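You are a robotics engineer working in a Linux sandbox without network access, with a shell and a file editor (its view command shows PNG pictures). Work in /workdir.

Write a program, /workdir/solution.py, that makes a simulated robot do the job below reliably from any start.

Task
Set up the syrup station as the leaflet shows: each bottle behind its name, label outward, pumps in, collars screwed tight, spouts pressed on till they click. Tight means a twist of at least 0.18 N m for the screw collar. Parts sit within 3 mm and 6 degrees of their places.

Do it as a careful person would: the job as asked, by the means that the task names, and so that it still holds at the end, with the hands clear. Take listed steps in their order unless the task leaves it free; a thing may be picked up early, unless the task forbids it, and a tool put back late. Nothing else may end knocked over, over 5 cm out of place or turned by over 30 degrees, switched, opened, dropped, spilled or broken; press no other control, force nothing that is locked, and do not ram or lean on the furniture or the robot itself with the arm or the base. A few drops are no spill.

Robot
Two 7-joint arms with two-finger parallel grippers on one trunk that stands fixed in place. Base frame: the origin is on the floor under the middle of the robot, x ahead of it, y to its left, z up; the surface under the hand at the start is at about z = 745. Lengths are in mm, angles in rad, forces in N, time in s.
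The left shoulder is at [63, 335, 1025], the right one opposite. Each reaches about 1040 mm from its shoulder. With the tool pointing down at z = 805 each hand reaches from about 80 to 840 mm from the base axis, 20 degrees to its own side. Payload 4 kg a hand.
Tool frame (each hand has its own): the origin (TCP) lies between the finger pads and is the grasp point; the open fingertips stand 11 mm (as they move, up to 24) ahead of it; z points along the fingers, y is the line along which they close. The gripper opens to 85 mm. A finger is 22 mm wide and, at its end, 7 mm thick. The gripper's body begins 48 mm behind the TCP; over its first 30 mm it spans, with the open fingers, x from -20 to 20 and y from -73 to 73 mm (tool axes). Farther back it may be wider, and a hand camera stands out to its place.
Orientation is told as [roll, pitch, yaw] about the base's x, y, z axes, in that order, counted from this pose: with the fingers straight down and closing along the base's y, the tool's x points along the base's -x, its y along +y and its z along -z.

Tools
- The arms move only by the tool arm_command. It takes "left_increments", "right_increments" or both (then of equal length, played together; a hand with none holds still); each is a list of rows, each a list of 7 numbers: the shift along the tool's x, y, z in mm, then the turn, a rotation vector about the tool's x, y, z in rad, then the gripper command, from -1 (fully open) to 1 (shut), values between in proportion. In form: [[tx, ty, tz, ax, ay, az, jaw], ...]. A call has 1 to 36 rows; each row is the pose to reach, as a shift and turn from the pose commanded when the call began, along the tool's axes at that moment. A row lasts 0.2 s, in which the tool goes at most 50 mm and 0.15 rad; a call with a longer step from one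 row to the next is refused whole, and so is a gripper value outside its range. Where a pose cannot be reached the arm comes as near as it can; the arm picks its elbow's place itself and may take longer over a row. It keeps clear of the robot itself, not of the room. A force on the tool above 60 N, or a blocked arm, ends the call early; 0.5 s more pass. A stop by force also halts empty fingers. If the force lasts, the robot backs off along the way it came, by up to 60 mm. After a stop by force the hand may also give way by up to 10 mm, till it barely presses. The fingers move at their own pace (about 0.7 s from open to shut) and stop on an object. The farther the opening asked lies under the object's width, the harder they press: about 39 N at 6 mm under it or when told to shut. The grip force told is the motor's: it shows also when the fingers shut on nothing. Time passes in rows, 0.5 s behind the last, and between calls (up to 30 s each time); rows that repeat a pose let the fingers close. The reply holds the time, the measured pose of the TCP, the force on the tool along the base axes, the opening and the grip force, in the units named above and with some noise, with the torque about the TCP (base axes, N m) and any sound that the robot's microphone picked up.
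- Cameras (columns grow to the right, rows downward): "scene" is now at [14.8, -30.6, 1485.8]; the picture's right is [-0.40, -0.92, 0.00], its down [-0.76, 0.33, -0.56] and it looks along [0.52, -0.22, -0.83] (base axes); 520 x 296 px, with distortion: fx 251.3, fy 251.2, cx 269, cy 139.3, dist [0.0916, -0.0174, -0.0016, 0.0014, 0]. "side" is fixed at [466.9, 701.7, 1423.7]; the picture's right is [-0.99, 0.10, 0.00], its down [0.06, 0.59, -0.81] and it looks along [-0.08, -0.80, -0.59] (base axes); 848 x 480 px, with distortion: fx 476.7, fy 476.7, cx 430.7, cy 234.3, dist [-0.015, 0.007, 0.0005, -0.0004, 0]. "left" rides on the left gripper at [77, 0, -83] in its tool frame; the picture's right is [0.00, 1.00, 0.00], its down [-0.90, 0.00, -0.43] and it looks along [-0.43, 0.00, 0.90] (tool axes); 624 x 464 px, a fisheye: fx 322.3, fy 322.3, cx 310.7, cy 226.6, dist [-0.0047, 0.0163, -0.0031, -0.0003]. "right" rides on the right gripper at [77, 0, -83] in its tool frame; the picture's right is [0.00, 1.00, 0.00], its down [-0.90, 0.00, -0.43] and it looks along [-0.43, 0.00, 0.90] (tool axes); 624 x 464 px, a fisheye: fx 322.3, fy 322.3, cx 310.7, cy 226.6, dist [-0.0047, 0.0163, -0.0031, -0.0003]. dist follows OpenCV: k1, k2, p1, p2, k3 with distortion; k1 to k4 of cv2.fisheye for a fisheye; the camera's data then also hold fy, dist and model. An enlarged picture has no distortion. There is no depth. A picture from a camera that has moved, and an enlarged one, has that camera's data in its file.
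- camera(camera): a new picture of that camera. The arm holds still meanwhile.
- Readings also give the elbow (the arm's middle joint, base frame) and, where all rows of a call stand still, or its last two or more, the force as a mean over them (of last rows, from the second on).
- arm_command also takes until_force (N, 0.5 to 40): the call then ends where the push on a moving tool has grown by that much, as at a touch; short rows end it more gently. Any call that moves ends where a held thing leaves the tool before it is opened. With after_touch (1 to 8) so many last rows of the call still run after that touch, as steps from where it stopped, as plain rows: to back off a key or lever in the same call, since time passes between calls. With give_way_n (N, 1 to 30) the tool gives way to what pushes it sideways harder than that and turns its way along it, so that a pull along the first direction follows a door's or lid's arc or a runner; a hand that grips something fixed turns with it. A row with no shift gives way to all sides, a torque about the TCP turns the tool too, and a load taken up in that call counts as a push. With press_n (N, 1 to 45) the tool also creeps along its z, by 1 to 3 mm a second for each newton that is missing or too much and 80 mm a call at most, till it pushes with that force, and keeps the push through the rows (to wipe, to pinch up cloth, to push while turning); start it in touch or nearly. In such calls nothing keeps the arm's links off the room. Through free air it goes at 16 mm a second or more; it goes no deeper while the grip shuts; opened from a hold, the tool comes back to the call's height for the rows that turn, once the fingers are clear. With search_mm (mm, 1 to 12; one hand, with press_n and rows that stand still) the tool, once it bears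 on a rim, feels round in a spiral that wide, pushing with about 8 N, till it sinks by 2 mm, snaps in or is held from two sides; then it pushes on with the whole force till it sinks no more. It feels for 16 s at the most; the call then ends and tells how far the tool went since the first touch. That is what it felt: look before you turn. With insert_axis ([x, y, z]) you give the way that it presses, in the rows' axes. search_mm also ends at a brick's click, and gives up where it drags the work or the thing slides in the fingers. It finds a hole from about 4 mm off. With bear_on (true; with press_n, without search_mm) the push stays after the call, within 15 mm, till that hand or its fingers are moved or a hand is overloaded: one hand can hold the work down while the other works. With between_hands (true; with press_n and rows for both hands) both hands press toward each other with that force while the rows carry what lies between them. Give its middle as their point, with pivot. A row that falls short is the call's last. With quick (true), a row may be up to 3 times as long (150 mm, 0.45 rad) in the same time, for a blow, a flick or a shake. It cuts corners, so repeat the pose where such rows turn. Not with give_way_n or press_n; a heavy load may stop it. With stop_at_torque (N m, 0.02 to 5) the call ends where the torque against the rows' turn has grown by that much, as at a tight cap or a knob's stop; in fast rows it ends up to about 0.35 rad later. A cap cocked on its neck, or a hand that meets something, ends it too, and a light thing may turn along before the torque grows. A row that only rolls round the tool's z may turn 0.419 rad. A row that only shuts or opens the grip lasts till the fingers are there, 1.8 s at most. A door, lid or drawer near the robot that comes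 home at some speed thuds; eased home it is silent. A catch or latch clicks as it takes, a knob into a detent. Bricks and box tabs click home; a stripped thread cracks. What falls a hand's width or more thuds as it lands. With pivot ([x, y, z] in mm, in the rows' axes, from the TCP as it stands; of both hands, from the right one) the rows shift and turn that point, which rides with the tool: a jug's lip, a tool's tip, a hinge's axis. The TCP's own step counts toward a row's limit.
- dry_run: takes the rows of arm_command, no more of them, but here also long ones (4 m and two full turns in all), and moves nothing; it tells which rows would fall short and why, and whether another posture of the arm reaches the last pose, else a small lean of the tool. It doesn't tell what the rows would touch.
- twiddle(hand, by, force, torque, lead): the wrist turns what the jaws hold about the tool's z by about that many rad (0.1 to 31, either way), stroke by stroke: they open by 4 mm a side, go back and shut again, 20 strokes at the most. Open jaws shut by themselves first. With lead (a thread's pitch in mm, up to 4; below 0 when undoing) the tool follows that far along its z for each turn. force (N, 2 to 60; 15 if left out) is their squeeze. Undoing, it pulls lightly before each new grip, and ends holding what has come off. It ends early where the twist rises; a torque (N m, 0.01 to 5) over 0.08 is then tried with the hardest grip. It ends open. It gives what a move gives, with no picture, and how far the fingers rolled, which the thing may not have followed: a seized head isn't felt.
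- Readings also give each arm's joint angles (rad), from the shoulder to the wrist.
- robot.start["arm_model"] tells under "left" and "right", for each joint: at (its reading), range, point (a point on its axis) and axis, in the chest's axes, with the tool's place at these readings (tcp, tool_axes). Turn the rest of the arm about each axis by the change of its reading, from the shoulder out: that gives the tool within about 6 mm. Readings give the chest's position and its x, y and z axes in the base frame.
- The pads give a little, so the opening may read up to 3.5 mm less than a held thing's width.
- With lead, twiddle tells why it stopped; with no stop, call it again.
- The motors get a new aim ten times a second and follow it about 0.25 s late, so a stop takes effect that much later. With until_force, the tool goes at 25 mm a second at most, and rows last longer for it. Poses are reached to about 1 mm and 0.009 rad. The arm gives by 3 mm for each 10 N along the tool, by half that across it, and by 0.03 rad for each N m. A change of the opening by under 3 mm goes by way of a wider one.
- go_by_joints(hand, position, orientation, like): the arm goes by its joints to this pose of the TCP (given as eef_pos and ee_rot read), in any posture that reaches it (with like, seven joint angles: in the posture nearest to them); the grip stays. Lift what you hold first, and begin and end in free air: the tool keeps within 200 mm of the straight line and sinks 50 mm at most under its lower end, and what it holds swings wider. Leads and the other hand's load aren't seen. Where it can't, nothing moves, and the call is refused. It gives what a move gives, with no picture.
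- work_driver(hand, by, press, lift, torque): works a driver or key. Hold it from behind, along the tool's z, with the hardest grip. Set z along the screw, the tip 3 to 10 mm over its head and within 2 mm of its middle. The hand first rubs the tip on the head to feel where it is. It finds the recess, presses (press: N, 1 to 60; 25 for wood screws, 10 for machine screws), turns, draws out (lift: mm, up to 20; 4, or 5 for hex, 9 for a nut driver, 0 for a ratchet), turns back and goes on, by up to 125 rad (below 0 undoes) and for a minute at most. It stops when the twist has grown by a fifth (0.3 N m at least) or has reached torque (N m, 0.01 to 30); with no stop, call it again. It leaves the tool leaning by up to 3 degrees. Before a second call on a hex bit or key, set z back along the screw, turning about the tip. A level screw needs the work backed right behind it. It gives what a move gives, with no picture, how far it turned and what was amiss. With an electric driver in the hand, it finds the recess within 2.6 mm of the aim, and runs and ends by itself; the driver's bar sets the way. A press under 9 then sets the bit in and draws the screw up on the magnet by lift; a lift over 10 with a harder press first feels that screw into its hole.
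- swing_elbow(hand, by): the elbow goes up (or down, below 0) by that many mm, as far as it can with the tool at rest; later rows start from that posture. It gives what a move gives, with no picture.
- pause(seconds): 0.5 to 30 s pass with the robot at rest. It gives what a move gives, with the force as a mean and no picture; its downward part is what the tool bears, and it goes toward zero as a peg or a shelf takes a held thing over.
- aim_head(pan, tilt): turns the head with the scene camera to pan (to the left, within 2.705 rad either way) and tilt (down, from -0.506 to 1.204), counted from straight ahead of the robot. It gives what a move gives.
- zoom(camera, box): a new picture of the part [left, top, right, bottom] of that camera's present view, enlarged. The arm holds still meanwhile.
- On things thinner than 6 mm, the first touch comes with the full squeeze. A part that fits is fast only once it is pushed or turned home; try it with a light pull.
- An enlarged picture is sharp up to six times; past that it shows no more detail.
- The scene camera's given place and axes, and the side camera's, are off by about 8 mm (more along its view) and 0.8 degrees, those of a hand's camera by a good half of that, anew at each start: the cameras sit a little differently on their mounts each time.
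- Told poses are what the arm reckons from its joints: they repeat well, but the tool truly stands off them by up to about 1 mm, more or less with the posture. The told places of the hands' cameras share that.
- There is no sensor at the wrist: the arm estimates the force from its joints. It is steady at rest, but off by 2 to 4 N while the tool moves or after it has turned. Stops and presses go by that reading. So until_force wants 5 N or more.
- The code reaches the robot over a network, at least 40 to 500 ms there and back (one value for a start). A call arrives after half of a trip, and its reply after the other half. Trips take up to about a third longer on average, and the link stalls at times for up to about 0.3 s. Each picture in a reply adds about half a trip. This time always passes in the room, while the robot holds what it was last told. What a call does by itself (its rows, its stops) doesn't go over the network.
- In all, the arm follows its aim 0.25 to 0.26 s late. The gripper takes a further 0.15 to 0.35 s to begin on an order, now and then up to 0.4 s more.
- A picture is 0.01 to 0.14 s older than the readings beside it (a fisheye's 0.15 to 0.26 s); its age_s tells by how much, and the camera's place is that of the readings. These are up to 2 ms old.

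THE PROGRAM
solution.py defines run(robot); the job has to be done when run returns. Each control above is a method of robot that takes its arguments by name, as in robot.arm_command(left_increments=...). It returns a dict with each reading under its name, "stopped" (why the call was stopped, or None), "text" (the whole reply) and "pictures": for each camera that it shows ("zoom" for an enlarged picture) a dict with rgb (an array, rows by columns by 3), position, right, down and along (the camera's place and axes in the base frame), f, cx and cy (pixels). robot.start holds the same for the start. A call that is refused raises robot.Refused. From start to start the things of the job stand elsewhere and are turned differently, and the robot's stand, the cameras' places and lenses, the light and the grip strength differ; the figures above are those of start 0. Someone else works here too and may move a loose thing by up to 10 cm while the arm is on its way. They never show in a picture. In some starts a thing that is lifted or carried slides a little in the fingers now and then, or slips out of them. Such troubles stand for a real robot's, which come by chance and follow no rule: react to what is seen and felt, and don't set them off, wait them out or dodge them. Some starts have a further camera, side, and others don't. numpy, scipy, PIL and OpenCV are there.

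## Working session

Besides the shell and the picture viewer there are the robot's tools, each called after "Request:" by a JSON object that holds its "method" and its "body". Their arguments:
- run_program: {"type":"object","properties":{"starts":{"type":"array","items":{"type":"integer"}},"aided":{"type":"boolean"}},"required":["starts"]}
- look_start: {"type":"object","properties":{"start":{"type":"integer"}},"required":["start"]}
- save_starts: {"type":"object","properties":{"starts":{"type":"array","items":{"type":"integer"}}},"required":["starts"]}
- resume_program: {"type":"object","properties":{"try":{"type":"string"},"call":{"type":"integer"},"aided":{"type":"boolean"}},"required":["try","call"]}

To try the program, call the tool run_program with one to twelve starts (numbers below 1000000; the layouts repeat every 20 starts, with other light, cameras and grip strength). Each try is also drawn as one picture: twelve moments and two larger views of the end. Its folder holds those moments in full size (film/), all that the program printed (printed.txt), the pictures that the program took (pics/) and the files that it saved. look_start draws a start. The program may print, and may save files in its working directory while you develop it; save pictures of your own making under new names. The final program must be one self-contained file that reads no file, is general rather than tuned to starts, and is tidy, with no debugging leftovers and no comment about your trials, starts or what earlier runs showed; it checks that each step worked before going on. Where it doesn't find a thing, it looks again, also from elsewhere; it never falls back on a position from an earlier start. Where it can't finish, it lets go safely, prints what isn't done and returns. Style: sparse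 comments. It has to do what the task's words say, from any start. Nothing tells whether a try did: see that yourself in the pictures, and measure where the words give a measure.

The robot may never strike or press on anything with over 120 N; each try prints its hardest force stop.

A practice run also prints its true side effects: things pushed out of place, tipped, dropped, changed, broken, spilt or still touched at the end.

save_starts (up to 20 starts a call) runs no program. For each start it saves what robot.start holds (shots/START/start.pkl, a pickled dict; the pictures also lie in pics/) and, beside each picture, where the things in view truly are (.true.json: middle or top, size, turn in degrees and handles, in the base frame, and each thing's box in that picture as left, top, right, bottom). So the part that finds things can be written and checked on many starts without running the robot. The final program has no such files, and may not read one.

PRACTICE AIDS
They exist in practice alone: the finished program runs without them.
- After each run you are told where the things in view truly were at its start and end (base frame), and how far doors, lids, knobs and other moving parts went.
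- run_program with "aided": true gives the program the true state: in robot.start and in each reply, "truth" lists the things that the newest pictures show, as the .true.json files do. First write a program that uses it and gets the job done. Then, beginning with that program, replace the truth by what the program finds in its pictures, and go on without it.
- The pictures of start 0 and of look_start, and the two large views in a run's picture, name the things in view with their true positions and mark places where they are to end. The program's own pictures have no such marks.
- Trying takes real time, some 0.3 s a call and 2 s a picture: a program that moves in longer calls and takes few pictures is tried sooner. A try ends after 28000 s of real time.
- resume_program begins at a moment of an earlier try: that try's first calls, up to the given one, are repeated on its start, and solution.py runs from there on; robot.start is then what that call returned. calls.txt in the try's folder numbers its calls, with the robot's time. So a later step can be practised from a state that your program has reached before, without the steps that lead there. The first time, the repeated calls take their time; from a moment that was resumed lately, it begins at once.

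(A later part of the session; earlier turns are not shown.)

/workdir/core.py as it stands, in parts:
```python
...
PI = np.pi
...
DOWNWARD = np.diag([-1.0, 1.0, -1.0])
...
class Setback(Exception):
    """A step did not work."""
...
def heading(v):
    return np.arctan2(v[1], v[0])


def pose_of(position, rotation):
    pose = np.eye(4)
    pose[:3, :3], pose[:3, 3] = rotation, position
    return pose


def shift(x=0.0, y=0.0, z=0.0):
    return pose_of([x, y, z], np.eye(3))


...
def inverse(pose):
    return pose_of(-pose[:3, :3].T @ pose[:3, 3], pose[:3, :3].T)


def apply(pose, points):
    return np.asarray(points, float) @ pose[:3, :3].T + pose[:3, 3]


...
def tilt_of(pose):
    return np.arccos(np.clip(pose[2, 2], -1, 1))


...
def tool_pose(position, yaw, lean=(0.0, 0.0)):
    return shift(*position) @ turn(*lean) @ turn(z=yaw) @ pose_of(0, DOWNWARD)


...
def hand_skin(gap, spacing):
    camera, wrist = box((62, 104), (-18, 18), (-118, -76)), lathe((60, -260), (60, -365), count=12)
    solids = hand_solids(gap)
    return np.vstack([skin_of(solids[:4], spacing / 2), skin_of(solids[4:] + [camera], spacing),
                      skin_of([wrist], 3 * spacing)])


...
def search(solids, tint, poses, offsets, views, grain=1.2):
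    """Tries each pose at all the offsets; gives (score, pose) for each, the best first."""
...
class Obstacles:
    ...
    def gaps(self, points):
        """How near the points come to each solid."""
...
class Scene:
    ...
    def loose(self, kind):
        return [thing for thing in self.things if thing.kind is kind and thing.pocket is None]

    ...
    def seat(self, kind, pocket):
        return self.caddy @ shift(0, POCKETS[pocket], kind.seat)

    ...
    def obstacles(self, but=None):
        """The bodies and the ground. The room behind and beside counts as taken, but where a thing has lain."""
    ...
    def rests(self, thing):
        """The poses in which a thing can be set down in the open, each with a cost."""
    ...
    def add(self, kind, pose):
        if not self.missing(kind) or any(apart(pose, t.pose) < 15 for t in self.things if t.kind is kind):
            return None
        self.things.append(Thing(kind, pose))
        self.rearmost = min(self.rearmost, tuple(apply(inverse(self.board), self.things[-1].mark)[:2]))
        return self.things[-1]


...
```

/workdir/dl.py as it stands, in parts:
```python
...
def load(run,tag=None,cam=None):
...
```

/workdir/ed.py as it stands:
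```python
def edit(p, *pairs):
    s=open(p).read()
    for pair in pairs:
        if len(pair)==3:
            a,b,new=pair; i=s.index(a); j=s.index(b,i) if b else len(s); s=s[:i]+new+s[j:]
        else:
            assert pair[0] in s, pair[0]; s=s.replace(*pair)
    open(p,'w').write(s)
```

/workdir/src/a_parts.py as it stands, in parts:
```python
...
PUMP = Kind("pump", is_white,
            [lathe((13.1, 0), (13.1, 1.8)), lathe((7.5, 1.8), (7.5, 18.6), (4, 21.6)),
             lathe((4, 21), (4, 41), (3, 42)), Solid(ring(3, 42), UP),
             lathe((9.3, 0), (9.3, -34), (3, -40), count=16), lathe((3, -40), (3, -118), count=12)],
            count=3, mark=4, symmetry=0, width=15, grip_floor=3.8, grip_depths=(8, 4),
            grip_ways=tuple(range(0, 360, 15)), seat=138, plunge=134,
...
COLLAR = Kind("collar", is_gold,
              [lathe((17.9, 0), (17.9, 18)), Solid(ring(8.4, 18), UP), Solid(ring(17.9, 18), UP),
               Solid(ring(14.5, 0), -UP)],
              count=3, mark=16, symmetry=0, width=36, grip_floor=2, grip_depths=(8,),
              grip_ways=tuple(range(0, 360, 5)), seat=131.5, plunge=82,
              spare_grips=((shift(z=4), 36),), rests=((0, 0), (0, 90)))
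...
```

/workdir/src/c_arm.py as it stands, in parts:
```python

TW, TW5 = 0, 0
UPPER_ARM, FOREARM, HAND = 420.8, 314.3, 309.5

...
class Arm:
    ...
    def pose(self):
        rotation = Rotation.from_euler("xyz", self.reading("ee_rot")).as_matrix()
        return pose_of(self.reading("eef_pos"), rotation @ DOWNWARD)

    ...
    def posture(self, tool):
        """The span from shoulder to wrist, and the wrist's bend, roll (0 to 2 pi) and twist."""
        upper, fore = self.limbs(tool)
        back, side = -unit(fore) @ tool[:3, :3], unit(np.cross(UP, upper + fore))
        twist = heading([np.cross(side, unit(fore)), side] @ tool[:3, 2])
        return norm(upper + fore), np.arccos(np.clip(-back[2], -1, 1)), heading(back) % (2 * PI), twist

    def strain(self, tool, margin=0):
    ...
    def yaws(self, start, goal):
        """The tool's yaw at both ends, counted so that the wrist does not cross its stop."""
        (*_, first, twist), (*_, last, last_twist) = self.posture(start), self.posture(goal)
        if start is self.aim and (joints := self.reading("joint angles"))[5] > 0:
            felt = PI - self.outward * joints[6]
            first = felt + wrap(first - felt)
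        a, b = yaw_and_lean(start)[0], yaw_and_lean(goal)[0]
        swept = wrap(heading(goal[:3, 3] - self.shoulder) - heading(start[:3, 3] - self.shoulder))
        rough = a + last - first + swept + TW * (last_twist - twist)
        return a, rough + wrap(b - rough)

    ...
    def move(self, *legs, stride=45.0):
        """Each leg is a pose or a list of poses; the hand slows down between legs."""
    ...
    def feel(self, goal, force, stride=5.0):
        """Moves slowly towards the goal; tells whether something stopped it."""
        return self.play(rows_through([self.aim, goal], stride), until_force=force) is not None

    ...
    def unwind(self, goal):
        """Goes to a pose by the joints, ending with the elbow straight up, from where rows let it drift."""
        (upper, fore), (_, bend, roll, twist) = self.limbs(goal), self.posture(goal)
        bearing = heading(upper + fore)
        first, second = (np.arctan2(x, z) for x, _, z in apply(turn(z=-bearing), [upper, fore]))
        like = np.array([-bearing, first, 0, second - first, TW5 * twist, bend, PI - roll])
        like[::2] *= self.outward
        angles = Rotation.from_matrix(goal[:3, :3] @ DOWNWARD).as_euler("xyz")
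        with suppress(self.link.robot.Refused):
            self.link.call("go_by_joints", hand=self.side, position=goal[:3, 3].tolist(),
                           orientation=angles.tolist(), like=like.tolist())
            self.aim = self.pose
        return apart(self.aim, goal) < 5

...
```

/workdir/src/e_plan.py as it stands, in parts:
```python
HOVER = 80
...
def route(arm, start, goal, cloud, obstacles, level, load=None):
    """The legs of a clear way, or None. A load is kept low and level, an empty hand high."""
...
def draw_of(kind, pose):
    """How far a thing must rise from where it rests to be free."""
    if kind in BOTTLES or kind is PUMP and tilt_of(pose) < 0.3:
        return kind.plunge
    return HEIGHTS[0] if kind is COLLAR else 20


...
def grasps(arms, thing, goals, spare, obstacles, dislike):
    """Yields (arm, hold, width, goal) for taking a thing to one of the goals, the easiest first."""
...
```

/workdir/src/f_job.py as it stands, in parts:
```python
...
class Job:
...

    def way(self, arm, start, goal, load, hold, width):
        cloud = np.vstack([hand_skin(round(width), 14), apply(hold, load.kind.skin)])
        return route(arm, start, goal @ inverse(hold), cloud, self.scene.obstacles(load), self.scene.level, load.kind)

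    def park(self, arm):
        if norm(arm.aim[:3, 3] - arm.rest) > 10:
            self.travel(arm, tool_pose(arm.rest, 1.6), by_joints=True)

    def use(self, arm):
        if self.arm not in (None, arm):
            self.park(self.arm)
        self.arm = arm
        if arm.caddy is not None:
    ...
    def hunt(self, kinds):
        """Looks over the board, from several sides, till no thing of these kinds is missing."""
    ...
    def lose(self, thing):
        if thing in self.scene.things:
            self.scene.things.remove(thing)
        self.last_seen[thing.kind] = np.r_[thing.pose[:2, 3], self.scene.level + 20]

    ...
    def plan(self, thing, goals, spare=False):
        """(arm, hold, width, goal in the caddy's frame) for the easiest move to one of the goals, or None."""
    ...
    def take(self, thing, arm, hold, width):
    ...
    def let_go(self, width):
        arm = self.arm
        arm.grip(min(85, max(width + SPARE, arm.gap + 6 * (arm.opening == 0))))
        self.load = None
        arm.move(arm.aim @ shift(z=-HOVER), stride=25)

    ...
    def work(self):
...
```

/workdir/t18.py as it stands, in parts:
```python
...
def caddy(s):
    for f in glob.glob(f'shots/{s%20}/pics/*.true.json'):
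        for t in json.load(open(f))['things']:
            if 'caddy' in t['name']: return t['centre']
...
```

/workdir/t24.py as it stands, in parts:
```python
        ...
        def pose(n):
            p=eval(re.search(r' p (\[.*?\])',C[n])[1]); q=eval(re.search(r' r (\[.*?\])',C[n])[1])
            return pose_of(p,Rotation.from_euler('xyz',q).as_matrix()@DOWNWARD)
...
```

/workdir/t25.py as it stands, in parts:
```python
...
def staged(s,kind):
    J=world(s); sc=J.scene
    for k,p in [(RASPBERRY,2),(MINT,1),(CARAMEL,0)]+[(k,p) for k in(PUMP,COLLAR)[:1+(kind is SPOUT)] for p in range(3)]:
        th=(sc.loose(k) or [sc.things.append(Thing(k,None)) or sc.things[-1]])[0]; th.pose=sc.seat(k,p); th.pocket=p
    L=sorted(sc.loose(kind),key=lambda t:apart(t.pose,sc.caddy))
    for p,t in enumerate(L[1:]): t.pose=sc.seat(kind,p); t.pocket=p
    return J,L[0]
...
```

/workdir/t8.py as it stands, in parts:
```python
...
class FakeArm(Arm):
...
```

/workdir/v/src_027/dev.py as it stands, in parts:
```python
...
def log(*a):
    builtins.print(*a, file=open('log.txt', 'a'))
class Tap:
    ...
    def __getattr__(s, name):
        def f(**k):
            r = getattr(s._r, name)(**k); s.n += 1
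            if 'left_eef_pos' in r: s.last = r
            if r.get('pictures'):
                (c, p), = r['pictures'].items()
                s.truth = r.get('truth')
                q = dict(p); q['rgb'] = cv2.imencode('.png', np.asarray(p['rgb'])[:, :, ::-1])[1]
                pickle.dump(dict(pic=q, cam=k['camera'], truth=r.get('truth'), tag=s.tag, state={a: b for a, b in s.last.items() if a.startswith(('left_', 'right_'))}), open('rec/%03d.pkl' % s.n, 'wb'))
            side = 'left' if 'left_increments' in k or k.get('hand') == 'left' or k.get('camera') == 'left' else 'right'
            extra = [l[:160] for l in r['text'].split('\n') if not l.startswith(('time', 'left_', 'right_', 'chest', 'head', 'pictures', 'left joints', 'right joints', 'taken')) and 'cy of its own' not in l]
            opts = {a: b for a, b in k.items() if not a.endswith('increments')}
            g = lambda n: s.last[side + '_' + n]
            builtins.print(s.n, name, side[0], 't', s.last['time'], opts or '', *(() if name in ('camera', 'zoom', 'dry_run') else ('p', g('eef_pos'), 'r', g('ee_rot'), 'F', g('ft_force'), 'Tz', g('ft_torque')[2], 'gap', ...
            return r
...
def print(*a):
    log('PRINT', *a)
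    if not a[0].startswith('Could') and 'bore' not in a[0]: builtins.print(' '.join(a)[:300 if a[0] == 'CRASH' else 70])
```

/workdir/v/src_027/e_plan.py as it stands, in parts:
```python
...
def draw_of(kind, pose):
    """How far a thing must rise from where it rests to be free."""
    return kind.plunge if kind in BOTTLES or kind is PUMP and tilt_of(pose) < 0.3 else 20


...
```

```bash
cd /workdir; python - <<'E'
from ed import edit
edit('src/c_arm.py',("TW, TW5 = 0, 0\n",""),("rough = a + last - first + swept + TW * (last_twist - twist)","rough = a + last - first + swept + twist - last_twist"),("TW5 * twist","twist"))
E
./mk dev; cat > t30.py <<'E'
from t25 import *
FakeArm.reading=lambda s,n:np.array([0,0,0,0,0,-1,0.])
def solve(J,th,pocket=2):
    sc=J.scene; seat=sc.seat(th.kind,pocket); how='d'
    pl=J.plan(th,[(0,seat)])
    if not pl:
        how='R'; pl=J.plan(th,[r for r in sc.rests(th) if tilt_of(r[1])<.1],spare=True)
    if not pl: return '  ##  '
    a,h,w,g=pl; pick=th.pose@inverse(h); a.aim=tool_pose(a.rest,1.6)
    legs=route(a,a.aim,pick@shift(z=-HOVER),hand_skin(round(w+12),14),sc.obstacles(),sc.level)
    return '%s%s%-2.0f%s%s'%(how,a.side[0],180-np.degrees(tilt_of(pick)),'*' if abs(a.posture(pick)[3])>PI/2 else ' ',' ' if legs else '!')
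if __name__=='__main__':
  cells=[(-50,250),(-43,220),(-43,280),(-31,205),(-31,225),(-31,295),(-20,202),(-20,298),(-7,150),(5,150),(17,150),(5,232),(5,305),(-7,315),(45,170)]
  for s in map(int,sys.argv[1:]):
    J,th=staged(s,COLLAR); sc=J.scene; row=''; T=[]
    for x,y in cells:
        th.pose=sc.caddy@shift(x,y,0); t=time.time(); row+=solve(J,th); T.append(int(time.time()-t))
    print('%2d'%s,sc.caddy[:2,3],'\n',row,T,flush=True)
E
python t30.py 12 15 16 2 > /tmp/a.txt 2>&1 & python t30.py 0 1 3 18 >/tmp/b.txt; wait; cat /tmp/a.txt /tmp/b.txt
```

```text
1662 core.py
12 [525.  25.] 
 dl50  dl50  dl50    ##  dl40  dr50  dr40* dl40    ##  dr30*   ##  dl20  dl20  dl30  dl0    [3, 3, 3, 8, 2, 4, 4, 2, 9, 2, 16, 1, 1, 1, 1]
15 [425.  75.] 
 dl50  dl50  dl50    ##  Rl40    ##  dl40  dr40    ##    ##    ##  dl20  dl20  dl30  dl0    [7, 5, 4, 9, 23, 8, 10, 2, 9, 9, 17, 1, 1, 1, 1]
16 [625.  75.] 
 dl50  dl50  dr50*   ##  dl40  dr50  dl40  dl40    ##  dr30  dr30  dl20  dl20  dl30  dl10   [2, 2, 2, 12, 1, 3, 1, 1, 7, 2, 3, 1, 1, 1, 1]
 2 [475.  75.] 
 dl50  dl50  dl50    ##  dl40  dr50  dl40  dr40    ##  dl30  dl30  dl20  dl20  dl30  dl0    [4, 3, 3, 8, 1, 3, 4, 1, 6, 1, 1, 0, 1, 1, 1]
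 0 [ 475. -125.] 
 dl50    ##  dl50    ##  dl40  dl50  dr40* dl40    ##  dr30  dr30* dl30  dr20  dl40  dr0    [2, 8, 3, 8, 1, 2, 1, 1, 9, 2, 2, 1, 1, 1, 1]
 1 [ 575. -125.] 
   ##    ##  dl50    ##  dl50  dl50  dr40  dr40*   ##  dr30  dr30  dr20  dr20  dr30  dr0    [7, 7, 2, 19, 2, 1, 1, 1, 8, 1, 2, 1, 1, 1, 1]
 3 [525. -75.] 
 dl50  dl50  dl50    ##  dl40    ##  dr40* dl40    ##  dr30  dr30* dl20  dl30  dr30* dr0    [2, 2, 1, 8, 1, 16, 2, 1, 8, 2, 2, 1, 1, 2, 2]
18 [575.  25.] 
 dl50  dl50  dl50    ##  dl40  dr50  dl40  dl40    ##  dr30  dr30  dl20  dl20  dl30  dl0    [1, 3, 2, 8, 1, 3, 2, 1, 8, 2, 2, 1, 1, 1, 2]
```

```bash
cd /workdir; cat > t31.py <<'E'
from t30 import *
for s,x,y in ((12,17,150),(1,-31,205),(3,-31,295),(15,-31,225)):
    J,th=staged(s,COLLAR); sc=J.scene; th.pose=sc.caddy@shift(x,y,0); ob=sc.obstacles(th); seen=set(); print(s,x,y)
    for n,(a,h,w,g) in enumerate(grasps(J.arms,th,[(0,sc.seat(COLLAR,2))],False,ob,J.dislike)):
        if h.tobytes() in seen: continue
        seen.add(h.tobytes()); pick=th.pose@inverse(h)
        print('  ',n,a.side,'%.0f'%(180-np.degrees(tilt_of(pick))),'dir %.0f'%np.degrees(heading(pick[:3,2])),'cam','up' if pick[2,0]>0 else 'dn',np.round(a.posture(pick),2),np.round(a.posture(pick@shift(z=-80)),2),np.round(a.posture(g@inverse(h)),2),bool(J.way(a,pick,shift(z=82)@g,th,h,w)),bool(J.way(a,pick@shift(z=-80),shift(z=82)@g,th,h,w)))
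        if len(seen)>3: break
E
python t31.py
```

```text
12 17 150
   0 left 20 dir 55 cam dn [671.86   1.3    2.04   0.34] [691.4    1.49   2.01   0.32] [650.28   1.39   1.92   0.34] False True
   9 left 30 dir 55 cam dn [689.98   1.45   2.11   0.48] [713.41   1.67   2.06   0.46] [619.32   1.27   1.87   0.55] True True
   32 right 30 dir 60 cam dn [371.53   0.39   2.43   1.64] [358.93   0.45   2.04   1.2 ] [435.66   0.49   1.31   0.75] True True
   37 right 30 dir 65 cam dn [382.7    0.43   2.37   1.48] [373.27   0.51   2.04   1.1 ] [444.67   0.56   1.41   0.75] True True
1 -31 205
   0 right 50 dir 50 cam up [428.03   0.84   5.89   1.56] [415.07   0.9    5.78   1.35] [381.01   0.76   0.7   -1.53] False False
   1 right 50 dir 45 cam up [407.44   0.81   5.97   1.71] [388.37   0.85   5.86   1.49] [400.51   0.82   0.74  -1.41] False True
3 -31 295
   0 left 50 dir -30 cam up [645.35   0.47   4.81   1.29] [594.36   0.5    5.     1.41] [667.72   1.44   5.09   0.87] False True
   3 left 50 dir -35 cam up [634.18   0.37   4.85   1.4 ] [579.18   0.4    5.08   1.57] [646.35   1.33   5.1    0.91] False True
   9 left 50 dir -40 cam up [625.26   0.28   4.92   1.53] [566.96   0.31   5.2    1.78] [624.89   1.23   5.1    0.95] False True
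15 -31 225
   0 left 40 dir 10 cam up [553.99   0.86   5.27   0.99] [550.51   0.97   5.22   0.89] [526.02   1.21   0.92  -0.72] False True
   1 left 40 dir 5 cam up [536.24   0.78   5.29   1.07] [528.14   0.89   5.22   0.96] [491.49   1.08   0.97  -0.81] False True
   5 left 40 dir 15 cam up [572.03   0.94   5.27   0.92] [573.05   1.06   5.22   0.83] [508.87   1.15   0.94  -0.76] False True
   6 left 40 dir -0 cam up [518.95   0.71   5.31   1.17] [506.15   0.8    5.23   1.04] [508.87   1.15   0.94  -0.76] False True
```

```bash
cd /workdir; cp v/src_027/e_plan.py src/e_plan.py; cp v/src_027/f_job.py src/f_job.py; python - <<'E'
from ed import edit
edit('src/e_plan.py',
("    return kind.plunge if kind in BOTTLES or kind is PUMP and tilt_of(pose) < 0.3 else 20\n",
 "    if kind in BOTTLES or kind is PUMP and tilt_of(pose) < 0.3:\n        return kind.plunge\n    return 6 if kind is COLLAR else 20\n"))
edit('src/f_job.py',("    def way(self","    def park(",'''    def way(self, arm, start, goal, load, hold, width):
        """The legs by which to carry a load, out of a tight spot by drawing it back first; or None."""
        cloud = np.vstack([hand_skin(round(width), 14), apply(hold, load.kind.skin)])
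        obstacles, free = self.scene.obstacles(load), shift(z=draw_of(load.kind, start @ hold)) @ start
        legs = route(arm, start, goal @ inverse(hold), cloud, obstacles, self.scene.level, True)
        out = [free @ shift(z=-back) for back in np.linspace(0, HOVER, 7)]
        if legs is None and all(arm.strain(p) < 2.5 and obstacles.gaps(apply(p, cloud)).min() > 0 for p in out):
            legs = route(arm, out[-1], goal @ inverse(hold), cloud, obstacles, self.scene.level, True)
            return legs and [out, *legs]
        return legs

'''))
E
./mk dev; python t30.py 12 15 16 2 > /tmp/a.txt 2>&1 & python t30.py 0 1 3 18 >/tmp/b.txt; wait; cat /tmp/a.txt /tmp/b.txt; cat src/x_inj.py src/x_res.py; cat res.txt stop.txt inj.txt
```

```text
1668 core.py
Traceback (most recent call last):
  File "/workdir/t30.py", line 17, in <module>
    th.pose=sc.caddy@shift(x,y,0); t=time.time(); row+=solve(J,th); T.append(int(time.time()-t))
                                                       ~~~~~^^^^^^
  File "/workdir/t30.py", line 10, in solve
    legs=route(a,a.aim,pick@shift(z=-HOVER),hand_skin(round(w+12),14),sc.obstacles(),sc.level)
TypeError: route() missing 1 required positional argument: 'loaded'
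START = int(os.getcwd().split('start')[-1].split('_')[0]) if 'start' in os.getcwd() else 0
PLAN = {}
PLAN.update(eval(open('/workdir/inj.txt').read()) if os.path.exists('/workdir/inj.txt') else {})
TODO = list(PLAN.get(START, []))
RNG = np.random.default_rng(START)
_rl, _ins, _carry = Job.read_label, Job.insert, Job.carry
def _rl2(self, b):
    _rl(self, b)
    for name, a in (('label90', PI / 2), ('label180', PI)):
        if name in TODO and b.pocket is None:
            TODO.remove(name); b.pose = b.pose @ turn(z=a); log('INJECT', name); break
Job.read_label = _rl2
def _ins2(self, seat, pocket):
    if 'yaw' in TODO and self.load.kind is SPOUT:
        TODO.remove('yaw'); seat = seat @ turn(z=0.21); log('INJECT yaw')
    return _ins(self, seat, pocket)
Job.insert = _ins2
def _carry2(self, goal):
    name, arm = self.load.kind.name, self.arm
    if name in TODO and TAP.tag == 'install' and tilt_of(self.load.pose) < 0.2:
        TODO.remove(name)
        legs = self.way(arm, arm.aim, goal, self.load, self.hold, self.held_gap)
        poses = [p for leg in legs for p in leg]; k = max(2, int(RNG.uniform(0.3, 0.9) * len(poses)))
        arm.move(poses[:k], stride=24); log('INJECT drop', name, apply(inverse(self.scene.caddy), (arm.pose @ self.hold)[:3, 3]))
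        arm.grip(self.held_gap + 6); arm.grip(0)
        raise Setback('injected slip')
    return _carry(self, goal)
Job.carry = _carry2
def dev_run(tap):
    job = Job(tap); path, lost = eval(open('/workdir/res.txt').read()); _restore(job, '/workdir/runs/' + path)
    for a in job.arms: a.aim = a.pose; a.opening = a.gap
    for t in list(job.scene.things):
        if tilt_of(t.pose) > 0.5: job.lose(t)
    for name, near, seen in lost:
        kind, = [k for k in KINDS if k.name == name]
        if near: job.scene.things.remove(min(job.scene.loose(kind), key=lambda t: norm(t.pose[:2, 3] - near)))
        job.last_seen[kind] = np.array([*seen, 777.])
    if STOP := os.path.exists('/workdir/stop.txt') and open('/workdir/stop.txt').read().strip():
        sl = job.steps_left; job.steps_left = lambda: [s for s in sl() if STOP in s[0]]
    print('LEFT ' + str(job.work()))
('020_start55/rec/state_453.st',[])
fit the spout
{53:['label180','yaw'],54:['pump'],55:['spout'],56:['collar','pump']}Traceback (most recent call last):
  File "/workdir/t30.py", line 17, in <module>
    th.pose=sc.caddy@shift(x,y,0); t=time.time(); row+=solve(J,th); T.append(int(time.time()-t))
                                                       ~~~~~^^^^^^
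  File "/workdir/t30.py", line 10, in solve
    legs=route(a,a.aim,pick@shift(z=-HOVER),hand_skin(round(w+12),14),sc.obstacles(),sc.level)
TypeError: route() missing 1 required positional argument: 'loaded'
```

```bash
cd /workdir; sed -i 's/sc.obstacles(),sc.level)/sc.obstacles(),sc.level,False)/' t30.py; python t30.py 12 15 16 2 > /tmp/a.txt 2>&1 & python t30.py 0 1 3 18 >/tmp/b.txt; wait; cat /tmp/a.txt /tmp/b.txt; for r in runs/027_*; do echo $r $(grep -E "^#.* install \(\(\(coll 1\) \(coll 2" $r/log.txt | grep -v SETB | cut -d' ' -f1); done
```

```text
12 [525.  25.] 
 dl50  dl50  dl50    ##  dl40  dr50  dr40* dl40    ##  dr30* dl20  dl20  dl20  dl30  dl0    [3, 2, 2, 6, 1, 4, 2, 1, 7, 2, 1, 1, 1, 1, 0]
15 [425.  75.] 
 dl50  dl50  dl50    ##  dl40    ##  dl40  dr40    ##    ##  dl20  dl20  dl20  dl30  dl0    [13, 10, 8, 7, 2, 6, 2, 1, 7, 7, 1, 1, 1, 1, 1]
16 [625.  75.] 
 dl50  dl50  dr50* dl50  dl40  dr50  dl40  dl40    ##  dr30  dr20  dl20  dl20  dl30  dl10   [1, 2, 1, 1, 1, 2, 1, 1, 6, 1, 1, 1, 1, 1, 1]
 2 [475.  75.] 
 dl50  dl50  dl50    ##  dl40  dr50  dl40  dr40    ##  dl30  dl30  dl20  dl20  dl30  dl0    [5, 7, 2, 6, 1, 2, 8, 1, 8, 1, 1, 1, 1, 1, 1]
 0 [ 475. -125.] 
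 dl50    ##  dl50    ##  dl40  dl50  dr40* dl40    ##  dr30  dr30* dl30  dr20  dl40  dr0    [2, 5, 2, 6, 1, 2, 2, 1, 7, 2, 1, 1, 1, 1, 1]
 1 [ 575. -125.] 
   ##    ##  dl50  dr50* dl50  dl50  dr40  dr40*   ##  dr30  dr30  dr20  dr20  dr30  dr0    [4, 4, 1, 6, 1, 1, 1, 1, 7, 1, 1, 1, 1, 1, 0]
 3 [525. -75.] 
 dl50  dl50  dl50    ##  dl40  dl50  dr40* dl40    ##  dr30  dr30* dl20  dl30  dr30* dr0    [1, 1, 1, 6, 1, 1, 1, 1, 6, 1, 1, 1, 1, 1, 1]
18 [575.  25.] 
 dl50  dl50  dl50    ##  dl40  dr50  dl40  dl40    ##  dr30  dr30  dl20  dl20  dl30  dl0    [1, 2, 1, 6, 1, 2, 1, 1, 7, 1, 1, 1, 1, 1, 1]
runs/027_start127 #227-251
runs/027_start128 #214-238
runs/027_start129 #215-235
runs/027_start130 #228-248
runs/027_start131 #211-231
runs/027_start132 #220-240
runs/027_start133 #223-246
runs/027_start134 #230-251
runs/027_start135 #215-235
runs/027_start136 #263-286
```

```bash
cd /workdir; cat > src/x_nook.py <<'E'
CELLS = [(-20, 202), (-50, 250), (5, 150), (-31, 295), (-43, 220), (17, 150), (-7, 315)]
_install, _ins = Job.install, Job.insert
def _place(self):
    sc = self.scene; self.hunt([COLLAR]); th = sc.loose(COLLAR)[0]; home = th.pose
    while CELLS:
        cell = CELLS.pop(0); th.pose = sc.caddy @ shift(*cell, 0); target = inverse(sc.caddy) @ th.pose
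        pl = self.plan(th, [(0, home)]); th.pose = home
        if not pl: log('CELL', cell, 'no plan'); continue
        arm, hold, w, g = pl; log('CELL', cell); th.pose = sc.caddy @ g
        self.take(th, arm, hold, w); pick = sc.caddy @ target @ inverse(hold)
        legs = self.way(arm, pick, shift(z=82) @ th.pose, th, hold, w)
        arm.move(*[leg[::-1] for leg in legs[::-1][:-1]], [shift(z=max(0, pick[2, 3] + 5 - p[2, 3])) @ p for p in legs[0][::-1]], stride=24)
        arm.feel(shift(z=-2) @ pick, 6); th.pose = arm.pose @ self.hold; self.let_go(w); self.lose(th)
        self.last_seen[COLLAR] = apply(sc.caddy, [45, 238, 20]); self.tried_grips = []; log('PLACED', cell)
        return
def _install2(self, wanted):
    if wanted == [(COLLAR, 2)] and getattr(self, 'again', True): self.again = False; _place(self)
    return _install(self, wanted)
def _ins2(self, seat, pocket):
    if self.load.kind is COLLAR and pocket == 2 and CELLS:
        self.again = True; e = Setback('test: next cell'); e.weight = 0; raise e
    return _ins(self, seat, pocket)
Job.install, Job.insert = _install2, _ins2
def dev_run(tap):
    job = Job(tap); sl = job.steps_left; job.steps_left = lambda: [s for s in sl() if 'tighten' not in s[0] and 'spout' not in s[0]]
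    print('LEFT ' + str(job.work()))
E
sed -i "s/'q7', g('joint angles')\[6\])/'q', g('joint angles')[2:6], 'q7', g('joint angles')[6])/" src/dev.py; ./mk dev src/x_nook.py
```

```text
1668 core.py
```

Request:
{"method": "run_program", "body": {"starts": [112,115,120,121,123,116], "aided": true}}

```text
start 112: the program ran to its end; ended at 1194 s after 554 calls; force stops 0; side effects: none; picture: runs/028_start112/film.png
truly, at the start (base frame, mm): caramel syrup bottle middle [465.0, 310.0, 822.0], turned -82.0 degrees; syrup pump middle [575.0, -170.0, 845.0], turned -90.0 degrees; mint syrup bottle middle [577.0, 212.0, 822.0], turned 115.0 degrees; syrup pump middle [575.0, -225.0, 845.0], turned -90.0 degrees; raspberry syrup bottle middle [397.0, 212.0, 822.0], turned -59.0 degrees; syrup pump middle [575.0, -280.0, 845.0], turned -90.0 degrees; screw collar middle [480.0, -145.0, 766.0], turned -90.0 degrees; pump spout middle [395.0, -145.0, 768.0], turned -90.0 degrees; screw collar middle [480.0, -213.0, 766.0], turned -90.0 degrees; pump spout middle [395.0, -213.0, 768.0], turned -90.0 degrees; screw collar middle [480.0, -281.0, 766.0], turned -90.0 degrees; pump spout middle [395.0, -281.0, 768.0], turned -90.0 degrees; syrup caddy middle [525.0, 25.0, 775.0], turned -90.0 degrees; teal parts board middle [485.0, 25.0, 814.0], turned -90.0 degrees; syrup station leaflet middle [773.0, 173.0, 878.0], turned -89.0 degrees
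truly, at the end (base frame, mm): caramel syrup bottle middle [525.0, 104.0, 830.0], turned -90.0 degrees; syrup pump middle [525.0, 104.0, 857.0], turned -95.0 degrees; mint syrup bottle middle [524.0, 25.0, 830.0], turned -90.0 degrees; syrup pump middle [524.0, 24.0, 857.0], turned -96.0 degrees; raspberry syrup bottle middle [524.0, -56.0, 830.0], turned -90.0 degrees; syrup pump middle [524.0, -57.0, 857.0], turned -86.0 degrees; screw collar middle [525.0, 104.0, 897.0], turned -66.0 degrees; pump spout middle [395.0, -146.0, 768.0], turned -90.0 degrees; screw collar middle [524.0, 25.0, 897.0], turned -67.0 degrees; pump spout middle [395.0, -214.0, 768.0], turned -90.0 degrees; screw collar middle [409.0, 298.0, 766.0], turned 161.0 degrees; pump spout middle [395.0, -282.0, 768.0], turned -90.0 degrees; teal parts board middle [485.0, 24.0, 814.0], turned -90.0 degrees; syrup caddy middle [525.0, 24.0, 775.0], turned -90.0 degrees; syrup station leaflet middle [773.0, 173.0, 878.0], turned -89.0 degrees
LEFT ['fit the collar of the raspberry bottle']

start 115: the program ran to its end; ended at 1117 s after 560 calls; force stops 0; side effects: none; picture: runs/028_start115/film.png
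truly, at the start (base frame, mm): caramel syrup bottle middle [365.0, 360.0, 822.0], turned -82.0 degrees; syrup pump middle [475.0, -120.0, 845.0], turned -90.0 degrees; mint syrup bottle middle [460.0, 280.0, 822.0], turned -102.0 degrees; syrup pump middle [475.0, -175.0, 845.0], turned -90.0 degrees; raspberry syrup bottle middle [315.0, 265.0, 822.0], turned -85.0 degrees; syrup pump middle [475.0, -230.0, 845.0], turned -90.0 degrees; screw collar middle [380.0, -95.0, 766.0], turned -90.0 degrees; pump spout middle [295.0, -95.0, 768.0], turned -90.0 degrees; screw collar middle [380.0, -163.0, 766.0], turned -90.0 degrees; pump spout middle [295.0, -163.0, 768.0], turned -90.0 degrees; screw collar middle [368.0, -249.0, 766.0], turned -64.0 degrees; pump spout middle [295.0, -231.0, 768.0], turned -90.0 degrees; syrup caddy middle [425.0, 75.0, 775.0], turned -90.0 degrees; teal parts board middle [385.0, 75.0, 814.0], turned -90.0 degrees; syrup station leaflet middle [691.0, 257.0, 878.0], turned -92.0 degrees
truly, at the end (base frame, mm): caramel syrup bottle middle [425.0, 155.0, 830.0], turned -90.0 degrees; syrup pump middle [426.0, 154.0, 857.0], turned -92.0 degrees; mint syrup bottle middle [425.0, 75.0, 830.0], turned -90.0 degrees; syrup pump middle [424.0, 75.0, 857.0], turned -90.0 degrees; raspberry syrup bottle middle [425.0, -5.0, 830.0], turned -90.0 degrees; syrup pump middle [424.0, -5.0, 857.0], turned -91.0 degrees; screw collar middle [425.0, 155.0, 897.0], turned -60.0 degrees; pump spout middle [295.0, -95.0, 768.0], turned -90.0 degrees; screw collar middle [425.0, 75.0, 897.0], turned -29.0 degrees; pump spout middle [295.0, -163.0, 768.0], turned -90.0 degrees; screw collar middle [425.0, -5.0, 897.0], turned -93.0 degrees; pump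 spout middle [295.0, -231.0, 768.0], turned -90.0 degrees
LEFT []

start 120: the program ran to its end; ended at 688 s after 350 calls; force stops 0; side effects: none; picture: runs/028_start120/film.png
truly, at the start (base frame, mm): caramel syrup bottle middle [419.0, 132.0, 822.0], turned -170.0 degrees; syrup pump middle [525.0, -320.0, 845.0], turned -90.0 degrees; mint syrup bottle middle [510.0, 80.0, 822.0], turned -102.0 degrees; syrup pump middle [525.0, -375.0, 845.0], turned -90.0 degrees; raspberry syrup bottle middle [365.0, 65.0, 822.0], turned -85.0 degrees; syrup pump middle [525.0, -430.0, 845.0], turned -90.0 degrees; screw collar middle [430.0, -295.0, 766.0], turned -90.0 degrees; pump spout middle [345.0, -295.0, 768.0], turned -90.0 degrees; screw collar middle [430.0, -363.0, 766.0], turned -90.0 degrees; pump spout middle [345.0, -363.0, 768.0], turned -90.0 degrees; screw collar middle [430.0, -431.0, 766.0], turned -90.0 degrees; pump spout middle [345.0, -431.0, 768.0], turned -90.0 degrees; syrup station leaflet middle [717.0, 127.0, 878.0], turned -95.0 degrees; syrup caddy middle [475.0, -125.0, 775.0], turned -90.0 degrees; teal parts board middle [435.0, -125.0, 814.0], turned -90.0 degrees
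truly, at the end (base frame, mm): caramel syrup bottle middle [475.0, -46.0, 830.0], turned -90.0 degrees; syrup pump middle [475.0, -46.0, 857.0], turned -106.0 degrees; mint syrup bottle middle [475.0, -126.0, 830.0], turned -90.0 degrees; syrup pump middle [475.0, -126.0, 857.0], turned -98.0 degrees; raspberry syrup bottle middle [476.0, -206.0, 830.0], turned -90.0 degrees; syrup pump middle [476.0, -206.0, 857.0], turned -91.0 degrees; screw collar middle [475.0, -46.0, 897.0], turned -75.0 degrees; pump spout middle [345.0, -295.0, 768.0], turned -90.0 degrees; screw collar middle [475.0, -126.0, 897.0], turned 4.0 degrees; pump spout middle [345.0, -363.0, 768.0], turned -90.0 degrees; screw collar middle [263.0, -51.0, 754.0], turned -90.0 degrees; pump spout middle [345.0, -431.0, 768.0], turned -90.0 degrees; teal parts board middle [435.0, -125.0, 814.0], turned -90.0 degrees; syrup caddy middle [475.0, -125.0, 775.0], turned -90.0 degrees
LEFT ['fit the collar of the raspberry bottle']

start 121: the program ran to its end; ended at 853 s after 383 calls; force stops 0; side effects: none; picture: runs/028_start121/film.png
truly, at the start (base frame, mm): caramel syrup bottle middle [499.0, 156.0, 822.0], turned 124.0 degrees; syrup pump middle [625.0, -320.0, 845.0], turned -90.0 degrees; mint syrup bottle middle [598.0, 72.0, 822.0], turned 151.0 degrees; syrup pump middle [625.0, -375.0, 845.0], turned -90.0 degrees; raspberry syrup bottle middle [465.0, 65.0, 822.0], turned -85.0 degrees; syrup pump middle [625.0, -430.0, 845.0], turned -90.0 degrees; screw collar middle [530.0, -295.0, 766.0], turned -90.0 degrees; pump spout middle [445.0, -295.0, 768.0], turned -90.0 degrees; screw collar middle [530.0, -363.0, 766.0], turned -90.0 degrees;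 pump spout middle [455.0, -382.0, 768.0], turned 83.0 degrees; screw collar middle [530.0, -431.0, 766.0], turned -90.0 degrees; pump spout middle [435.0, -442.0, 768.0], turned -128.0 degrees; syrup caddy middle [575.0, -125.0, 775.0], turned -90.0 degrees; teal parts board middle [535.0, -125.0, 814.0], turned -90.0 degrees
truly, at the end (base frame, mm): caramel syrup bottle middle [574.0, -45.0, 830.0], turned -90.0 degrees; syrup pump middle [574.0, -46.0, 857.0], turned -87.0 degrees; mint syrup bottle middle [574.0, -125.0, 830.0], turned -90.0 degrees; syrup pump middle [574.0, -126.0, 857.0], turned -96.0 degrees; raspberry syrup bottle middle [574.0, -205.0, 830.0], turned -90.0 degrees; syrup pump middle [575.0, -206.0, 857.0], turned -85.0 degrees; screw collar middle [574.0, -45.0, 897.0], turned -77.0 degrees; pump spout middle [445.0, -295.0, 768.0], turned -90.0 degrees; screw collar middle [574.0, -125.0, 897.0], turned -76.0 degrees; pump spout middle [455.0, -382.0, 768.0], turned 83.0 degrees; screw collar middle [625.0, -377.0, 766.0], turned 53.0 degrees; pump spout middle [435.0, -442.0, 768.0], turned -128.0 degrees
LEFT ['fit the collar of the raspberry bottle']

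start 123: the program ran to its end; ended at 2310 s after 1056 calls; force stops 0; side effects: none; picture: runs/028_start123/film.png
truly, at the start (base frame, mm): caramel syrup bottle middle [465.0, 210.0, 822.0], turned -82.0 degrees; syrup pump middle [575.0, -270.0, 845.0], turned -90.0 degrees; mint syrup bottle middle [560.0, 130.0, 822.0], turned -102.0 degrees; syrup pump middle [575.0, -325.0, 845.0], turned -90.0 degrees; raspberry syrup bottle middle [415.0, 115.0, 822.0], turned -85.0 degrees; syrup pump middle [575.0, -380.0, 845.0], turned -90.0 degrees; screw collar middle [480.0, -245.0, 766.0], turned -90.0 degrees; pump spout middle [395.0, -245.0, 768.0], turned -90.0 degrees; screw collar middle [480.0, -313.0, 766.0], turned -90.0 degrees; pump spout middle [395.0, -313.0, 768.0], turned -90.0 degrees; screw collar middle [489.0, -385.0, 766.0], turned -69.0 degrees; pump spout middle [395.0, -381.0, 768.0], turned -90.0 degrees; syrup caddy middle [525.0, -75.0, 775.0], turned -90.0 degrees; teal parts board middle [485.0, -75.0, 814.0], turned -90.0 degrees; syrup station leaflet middle [772.0, 152.0, 878.0], turned -87.0 degrees
truly, at the end (base frame, mm): caramel syrup bottle middle [525.0, 4.0, 830.0], turned -90.0 degrees; syrup pump middle [525.0, 4.0, 857.0], turned -96.0 degrees; mint syrup bottle middle [525.0, -76.0, 830.0], turned -90.0 degrees; syrup pump middle [525.0, -76.0, 857.0], turned -96.0 degrees; raspberry syrup bottle middle [526.0, -156.0, 830.0], turned -90.0 degrees; syrup pump middle [527.0, -156.0, 857.0], turned 141.0 degrees; screw collar middle [525.0, 4.0, 897.0], turned -92.0 degrees; pump spout middle [395.0, -245.0, 768.0], turned -90.0 degrees; screw collar middle [525.0, -76.0, 897.0], turned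 12.0 degrees; pump spout middle [395.0, -313.0, 768.0], turned -90.0 degrees; screw collar middle [407.0, 203.0, 766.0], turned 162.0 degrees; pump spout middle [395.0, -381.0, 768.0], turned -90.0 degrees
LEFT ['fit the collar of the raspberry bottle']

start 116: the program ran to its end; ended at 1021 s after 555 calls; force stops 0; side effects: none; picture: runs/028_start116/film.png
truly, at the start (base frame, mm): caramel syrup bottle middle [567.0, 376.0, 822.0], turned 41.0 degrees; syrup pump middle [675.0, -120.0, 845.0], turned -90.0 degrees; mint syrup bottle middle [660.0, 280.0, 822.0], turned -102.0 degrees; syrup pump middle [675.0, -175.0, 845.0], turned -90.0 degrees; raspberry syrup bottle middle [515.0, 265.0, 822.0], turned -85.0 degrees; syrup pump middle [675.0, -230.0, 845.0], turned -90.0 degrees; screw collar middle [580.0, -95.0, 766.0], turned -90.0 degrees; pump spout middle [518.0, -86.0, 768.0], turned -52.0 degrees; screw collar middle [580.0, -163.0, 766.0], turned -90.0 degrees; pump spout middle [495.0, -163.0, 768.0], turned -90.0 degrees; screw collar middle [565.0, -240.0, 766.0], turned 158.0 degrees; pump spout middle [495.0, -231.0, 768.0], turned -90.0 degrees; syrup caddy middle [625.0, 75.0, 775.0], turned -90.0 degrees; teal parts board middle [585.0, 75.0, 814.0], turned -90.0 degrees
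truly, at the end (base frame, mm): caramel syrup bottle middle [625.0, 155.0, 830.0], turned -90.0 degrees; syrup pump middle [626.0, 154.0, 857.0], turned -91.0 degrees; mint syrup bottle middle [625.0, 75.0, 830.0], turned -90.0 degrees; syrup pump middle [625.0, 76.0, 857.0], turned -80.0 degrees; raspberry syrup bottle middle [626.0, -5.0, 830.0], turned -90.0 degrees; syrup pump middle [626.0, -5.0, 857.0], turned -28.0 degrees; screw collar middle [625.0, 155.0, 897.0], turned -68.0 degrees; pump spout middle [518.0, -86.0, 768.0], turned -52.0 degrees; screw collar middle [625.0, 75.0, 897.0], turned -117.0 degrees; pump spout middle [495.0, -163.0, 768.0], turned -90.0 degrees; screw collar middle [626.0, -5.0, 897.0], turned 19.0 degrees; pump spout middle [495.0, -231.0, 768.0], turned -90.0 degrees
LEFT []
```

```bash
cd /workdir; for r in runs/028_*; do echo == $r leant:$(grep -c leant $r/calls.log); grep -E "CELL|PLACED|PRINT Could|CRASH" $r/log.txt | sed -E 's/PRINT Could not (fit the collar of the raspberry bottle)?//; s/PLACED.*/P/; s/: test: next cell./OK/; s/CELL //' | uniq -c | sed -E 's/^ +1 //; s/^ +//' | cut -c1-110 | tr '\n' '|'; echo; done
```

```text
== runs/028_start112 leant:0
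fit the mint bottle: a bottle has been moved.|fit the collar of the caramel bottle: the fingers did not close on the collar.|(-20, 202)|: the left arm was stopped: stopped in row 28 (left hand): the held thing left the tool; the commanded pose is|: the collar could not be carried to its place.|OK|(-50, 250)|P|OK|(5, 150)|P|: the collar is no longer where it was.|: the collar could not be carried to its place.|2 : the collar is no longer where it was.|2 : the collar could not be carried to its place.|OK|(-31, 295)|P|OK|put the collar down: the right arm was stopped: out of reach.|2 : the right arm was stopped: out of reach.|draw the hand back: the right arm was stopped: out of reach.|
== runs/028_start115 leant:0
(-20, 202)|P|: the left arm was stopped: out of reach.|OK|(-50, 250)|P|OK|(5, 150) no plan|(-31, 295)|P|OK|(-43, 220)|P|: the left arm was stopped: out of reach.|OK|(17, 150)|P|OK|(-7, 315)|P|
== runs/028_start116 leant:0
(-20, 202)|P|OK|(-50, 250)|: the collar is no longer where it was.|OK|(5, 150)|P|OK|(-31, 295)|P|OK|(-43, 220)|: the collar is no longer where it was.|OK|(17, 150)|P|: there is no room for the fingers beside the collar.|OK|(-7, 315)|P|
== runs/028_start120 leant:0
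(-20, 202)|P|OK|(-50, 250)|P|2 : the collar sits badly in the fingers.|put the collar down: the left arm was stopped: out of reach.|8 : the left arm was stopped: out of reach.|draw the hand back: the left arm was stopped: out of reach.|
== runs/028_start121 leant:0
fit the raspberry bottle: a bottle has been moved.|fit the mint bottle: a bottle has been moved.|(-20, 202)|P|OK|(-50, 250)|P|: the collar could not be carried to its place.|3 : it cannot be reached.|
== runs/028_start123 leant:2
(-20, 202)|P|OK|(-50, 250)|P|: the collar sits badly in the fingers.|OK|(5, 150)|: the right arm was stopped: stopped in row 17 (right hand): the held thing left the tool; the commanded pose |OK|(-31, 295)|P|: the collar could not be carried to its place.|OK|(-43, 220)|P|OK|(17, 150)|P|OK|(-7, 315)|P|2 : the collar could not be carried to its place.|: the right arm was stopped: stopped in row 7 (right hand): the arm was blocked (upper arm on something outsid|4 : the collar did not go into its place.|
```

```bash
cd /workdir; cat > cq <<'E'
#!/usr/bin/env python
# calls with model posture against true joints
import sys,re
from t8 import *
r,a,b=sys.argv[1],int(sys.argv[2]),int(sys.argv[3]); A={'l':FakeArm('left'),'r':FakeArm('right')}
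for l in open(f'/workdir/runs/{r}/calls.log'):
    w=l.split()
    if a<=int(w[0])<=b and w[1] not in('zoom','camera'):
        g=lambda k:eval(re.search(' '+k+r' (\[.*?\])',l)[1]); T=pose_of(g('p'),Rotation.from_euler('xyz',g('r')).as_matrix()@DOWNWARD); arm=A[w[2]]; s,be,ro,tw=arm.posture(T)
        q7=float(re.search(r'q7 (\S+)',l)[1]); ex=l.split('q7 ')[1].split(' ',1)[1].strip()
        print(w[0],w[1][0],w[2],np.round(T[:3,3]).astype(int).tolist(),'ln%.0f@%.0f'%(180-np.degrees(tilt_of(T)),np.degrees(heading(T[:3,2]))),'sp%.0f'%s,'m %.1f %.1f %.1f'%(arm.outward*tw,be,arm.outward*(PI-ro)),'q3-7',*['%.1f'%v for v in g('q')+[q7]],'g'+re.search(r'gap (\d+)',l)[1],re.sub(r'stopped in row (\d+) \(\w+ hand\)',r'S\1',ex)[:int(sys.argv[4]) if len(sys.argv)>4 else 70])
E
chmod +x cq; for r in 112 115 120 123; do echo $r $(grep -E "out of reach|blocked|leant|left the tool" runs/028_start$r/calls.log | cut -d' ' -f1); done; ./cq 028_start112 520 552 160 | awk 'NR%2==0 || /\[.[a-zA-Z]/'; ./cq 028_start120 318 343 160
```

```text
112 263 548 551 552 553 554
115 269 435
120 273 338 341 342 343 344 345 346 347 348 349 350
123 387 647 648
521 a l [499, -244, 990] ln40@-25 sp592 m 0.7 0.7 -1.1 q3-7 0.6 1.3 0.0 0.6 -0.6 g48 
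523 a r [466, -206, 1008] ln0@127 sp515 m -0.0 1.2 -0.8 q3-7 -0.3 1.6 0.1 1.2 -0.9 g47 
526 a r [485, -200, 1009] ln0@46 sp530 m -0.0 1.2 -2.3 q3-7 -0.0 1.5 0.0 1.2 -2.3 g85 
529 a r [505, -218, 833] ln50@-46 sp399 m 1.3 0.9 -2.7 q3-7 0.2 2.0 1.2 0.8 -2.7 g48 
533 a r [546, -260, 782] ln50@-43 sp393 m 1.6 0.9 -2.9 q3-7 0.3 2.1 1.5 0.7 -2.9 g35 
536 a r [484, -201, 806] ln50@-43 sp387 m 1.3 0.9 -2.8 q3-7 0.2 2.1 1.3 0.8 -2.8 g35 
540 a r [513, -50, 995] ln50@-16 sp447 m 1.1 0.9 -2.1 q3-7 0.0 1.9 1.1 0.9 -2.0 g35 
544 a r [409, 172, 997] ln50@-16 sp608 m 0.9 1.4 -1.9 q3-7 -0.0 1.2 0.9 1.4 -2.0 g35 
548 a r [396, 298, 808] ln50@0 sp640 m 1.0 1.1 -2.0 q3-7 -0.0 1.1 1.1 1.1 -2.0 g35 ['right hand out of reach, approached as far as the arm can: row 7 (row 7: the arm would meet the other arm; short by 7.0 mm and 0.0 rad)']
550 a r [396, 298, 780] ln50@0 sp642 m 1.0 1.1 -2.0 q3-7 -0.0 1.1 1.1 1.1 -2.1 g48 
551 a r [392, 297, 784] ln50@0 sp640 m 1.0 1.1 -2.0 q3-7 -0.0 1.1 1.1 1.1 -2.1 g48 ['right hand out of reach, approached as far as the arm can: row 1 (row 1: the arm would meet the other arm; short by 5.0 mm and 0.0 rad)']
552 a r [393, 298, 786] ln50@0 sp641 m 1.0 1.1 -2.0 q3-7 -0.0 1.1 1.1 1.1 -2.1 g48 ['right hand out of reach, approached as far as the arm can: row 1 (row 1: the arm would meet the other arm; short by 14.0 mm and 0.0 rad)']
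318 g r [516, -384, 1008] ln0@-51 sp541 m 0.0 1.3 0.8 q3-7 -0.0 1.5 0.0 1.3 0.8 g85 
320 a r [428, -335, 1008] ln0@46 sp467 m -0.0 1.2 -0.8 q3-7 0.2 1.8 -0.0 1.2 -0.7 g85 
322 a r [446, -335, 1008] ln0@140 sp483 m -0.0 1.2 -2.3 q3-7 0.4 1.7 -0.1 1.2 -2.1 g85 
323 g r [446, -335, 1008] ln0@140 sp482 m -0.0 1.2 -2.3 q3-7 0.0 1.7 -0.0 1.2 -2.2 g85 
325 g r [240, -545, 1135] ln0@2 sp501 m -0.0 1.6 -0.7 q3-7 0.1 1.7 0.0 1.6 -0.7 g85 
326 a l [458, -360, 990] ln50@-15 sp676 m 0.9 1.0 -1.4 q3-7 0.3 0.9 0.6 0.9 -1.3 g47 
327 a l [458, -358, 833] ln50@-15 sp655 m 1.1 0.9 -1.7 q3-7 0.4 1.0 0.7 0.7 -1.6 g47 
330 a l [516, -375, 783] ln50@-19 sp674 m 1.1 0.7 -1.6 q3-7 0.4 0.9 0.7 0.6 -1.5 g47 
331 a l [515, -375, 783] ln50@-19 sp673 m 1.1 0.7 -1.6 q3-7 0.4 0.9 0.7 0.6 -1.5 g35 
332 a l [515, -375, 808] ln50@-19 sp672 m 1.1 0.7 -1.6 q3-7 0.3 0.9 0.7 0.6 -1.5 g35 
334 a l [458, -354, 865] ln50@-19 sp635 m 1.1 0.8 -1.7 q3-7 0.4 1.1 0.7 0.6 -1.5 g35 
336 a l [257, -59, 864] ln50@-19 sp319 m 1.6 0.8 -2.8 q3-7 0.2 2.3 1.6 0.7 -2.8 g35 
338 a l [257, -59, 840] ln50@48 sp572 m 0.6 1.5 -2.6 q3-7 -0.0 1.4 0.6 1.5 -2.6 g35 ['left hand out of reach, approached as far as the arm can: row 10 (row 10: the arm would meet the other arm; short by 3.0 mm and 0.122 rad)']
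339 a l [257, -58, 781] ln50@48 sp573 m 0.6 1.4 -2.7 q3-7 -0.0 1.4 0.6 1.4 -2.7 g35 
340 a l [257, -58, 782] ln50@48 sp573 m 0.6 1.4 -2.7 q3-7 -0.0 1.4 0.6 1.4 -2.7 g47 
341 a l [253, -62, 786] ln50@48 sp577 m 0.6 1.4 -2.7 q3-7 -0.0 1.4 0.6 1.4 -2.7 g47 ['left hand out of reach, approached as far as the arm can: row 1 (row 1: the arm would meet the other arm; short by 4.0 mm and 0.0 rad)']
342 a l [254, -62, 791] ln50@48 sp576 m 0.6 1.4 -2.7 q3-7 -0.0 1.4 0.6 1.4 -2.7 g47 ['left hand out of reach, approached as far as the arm can: row 1 (row 1: the arm would meet the other arm; short by 15.0 mm and 0.0 rad)']
343 a l [254, -62, 791] ln50@48 sp576 m 0.6 1.4 -2.7 q3-7 -0.0 1.4 0.6 1.4 -2.7 g47 ['left hand out of reach, approached as far as the arm can: row 1 (row 1: the arm would meet the other arm; short by 20.0 mm and 0.0 rad)']
```

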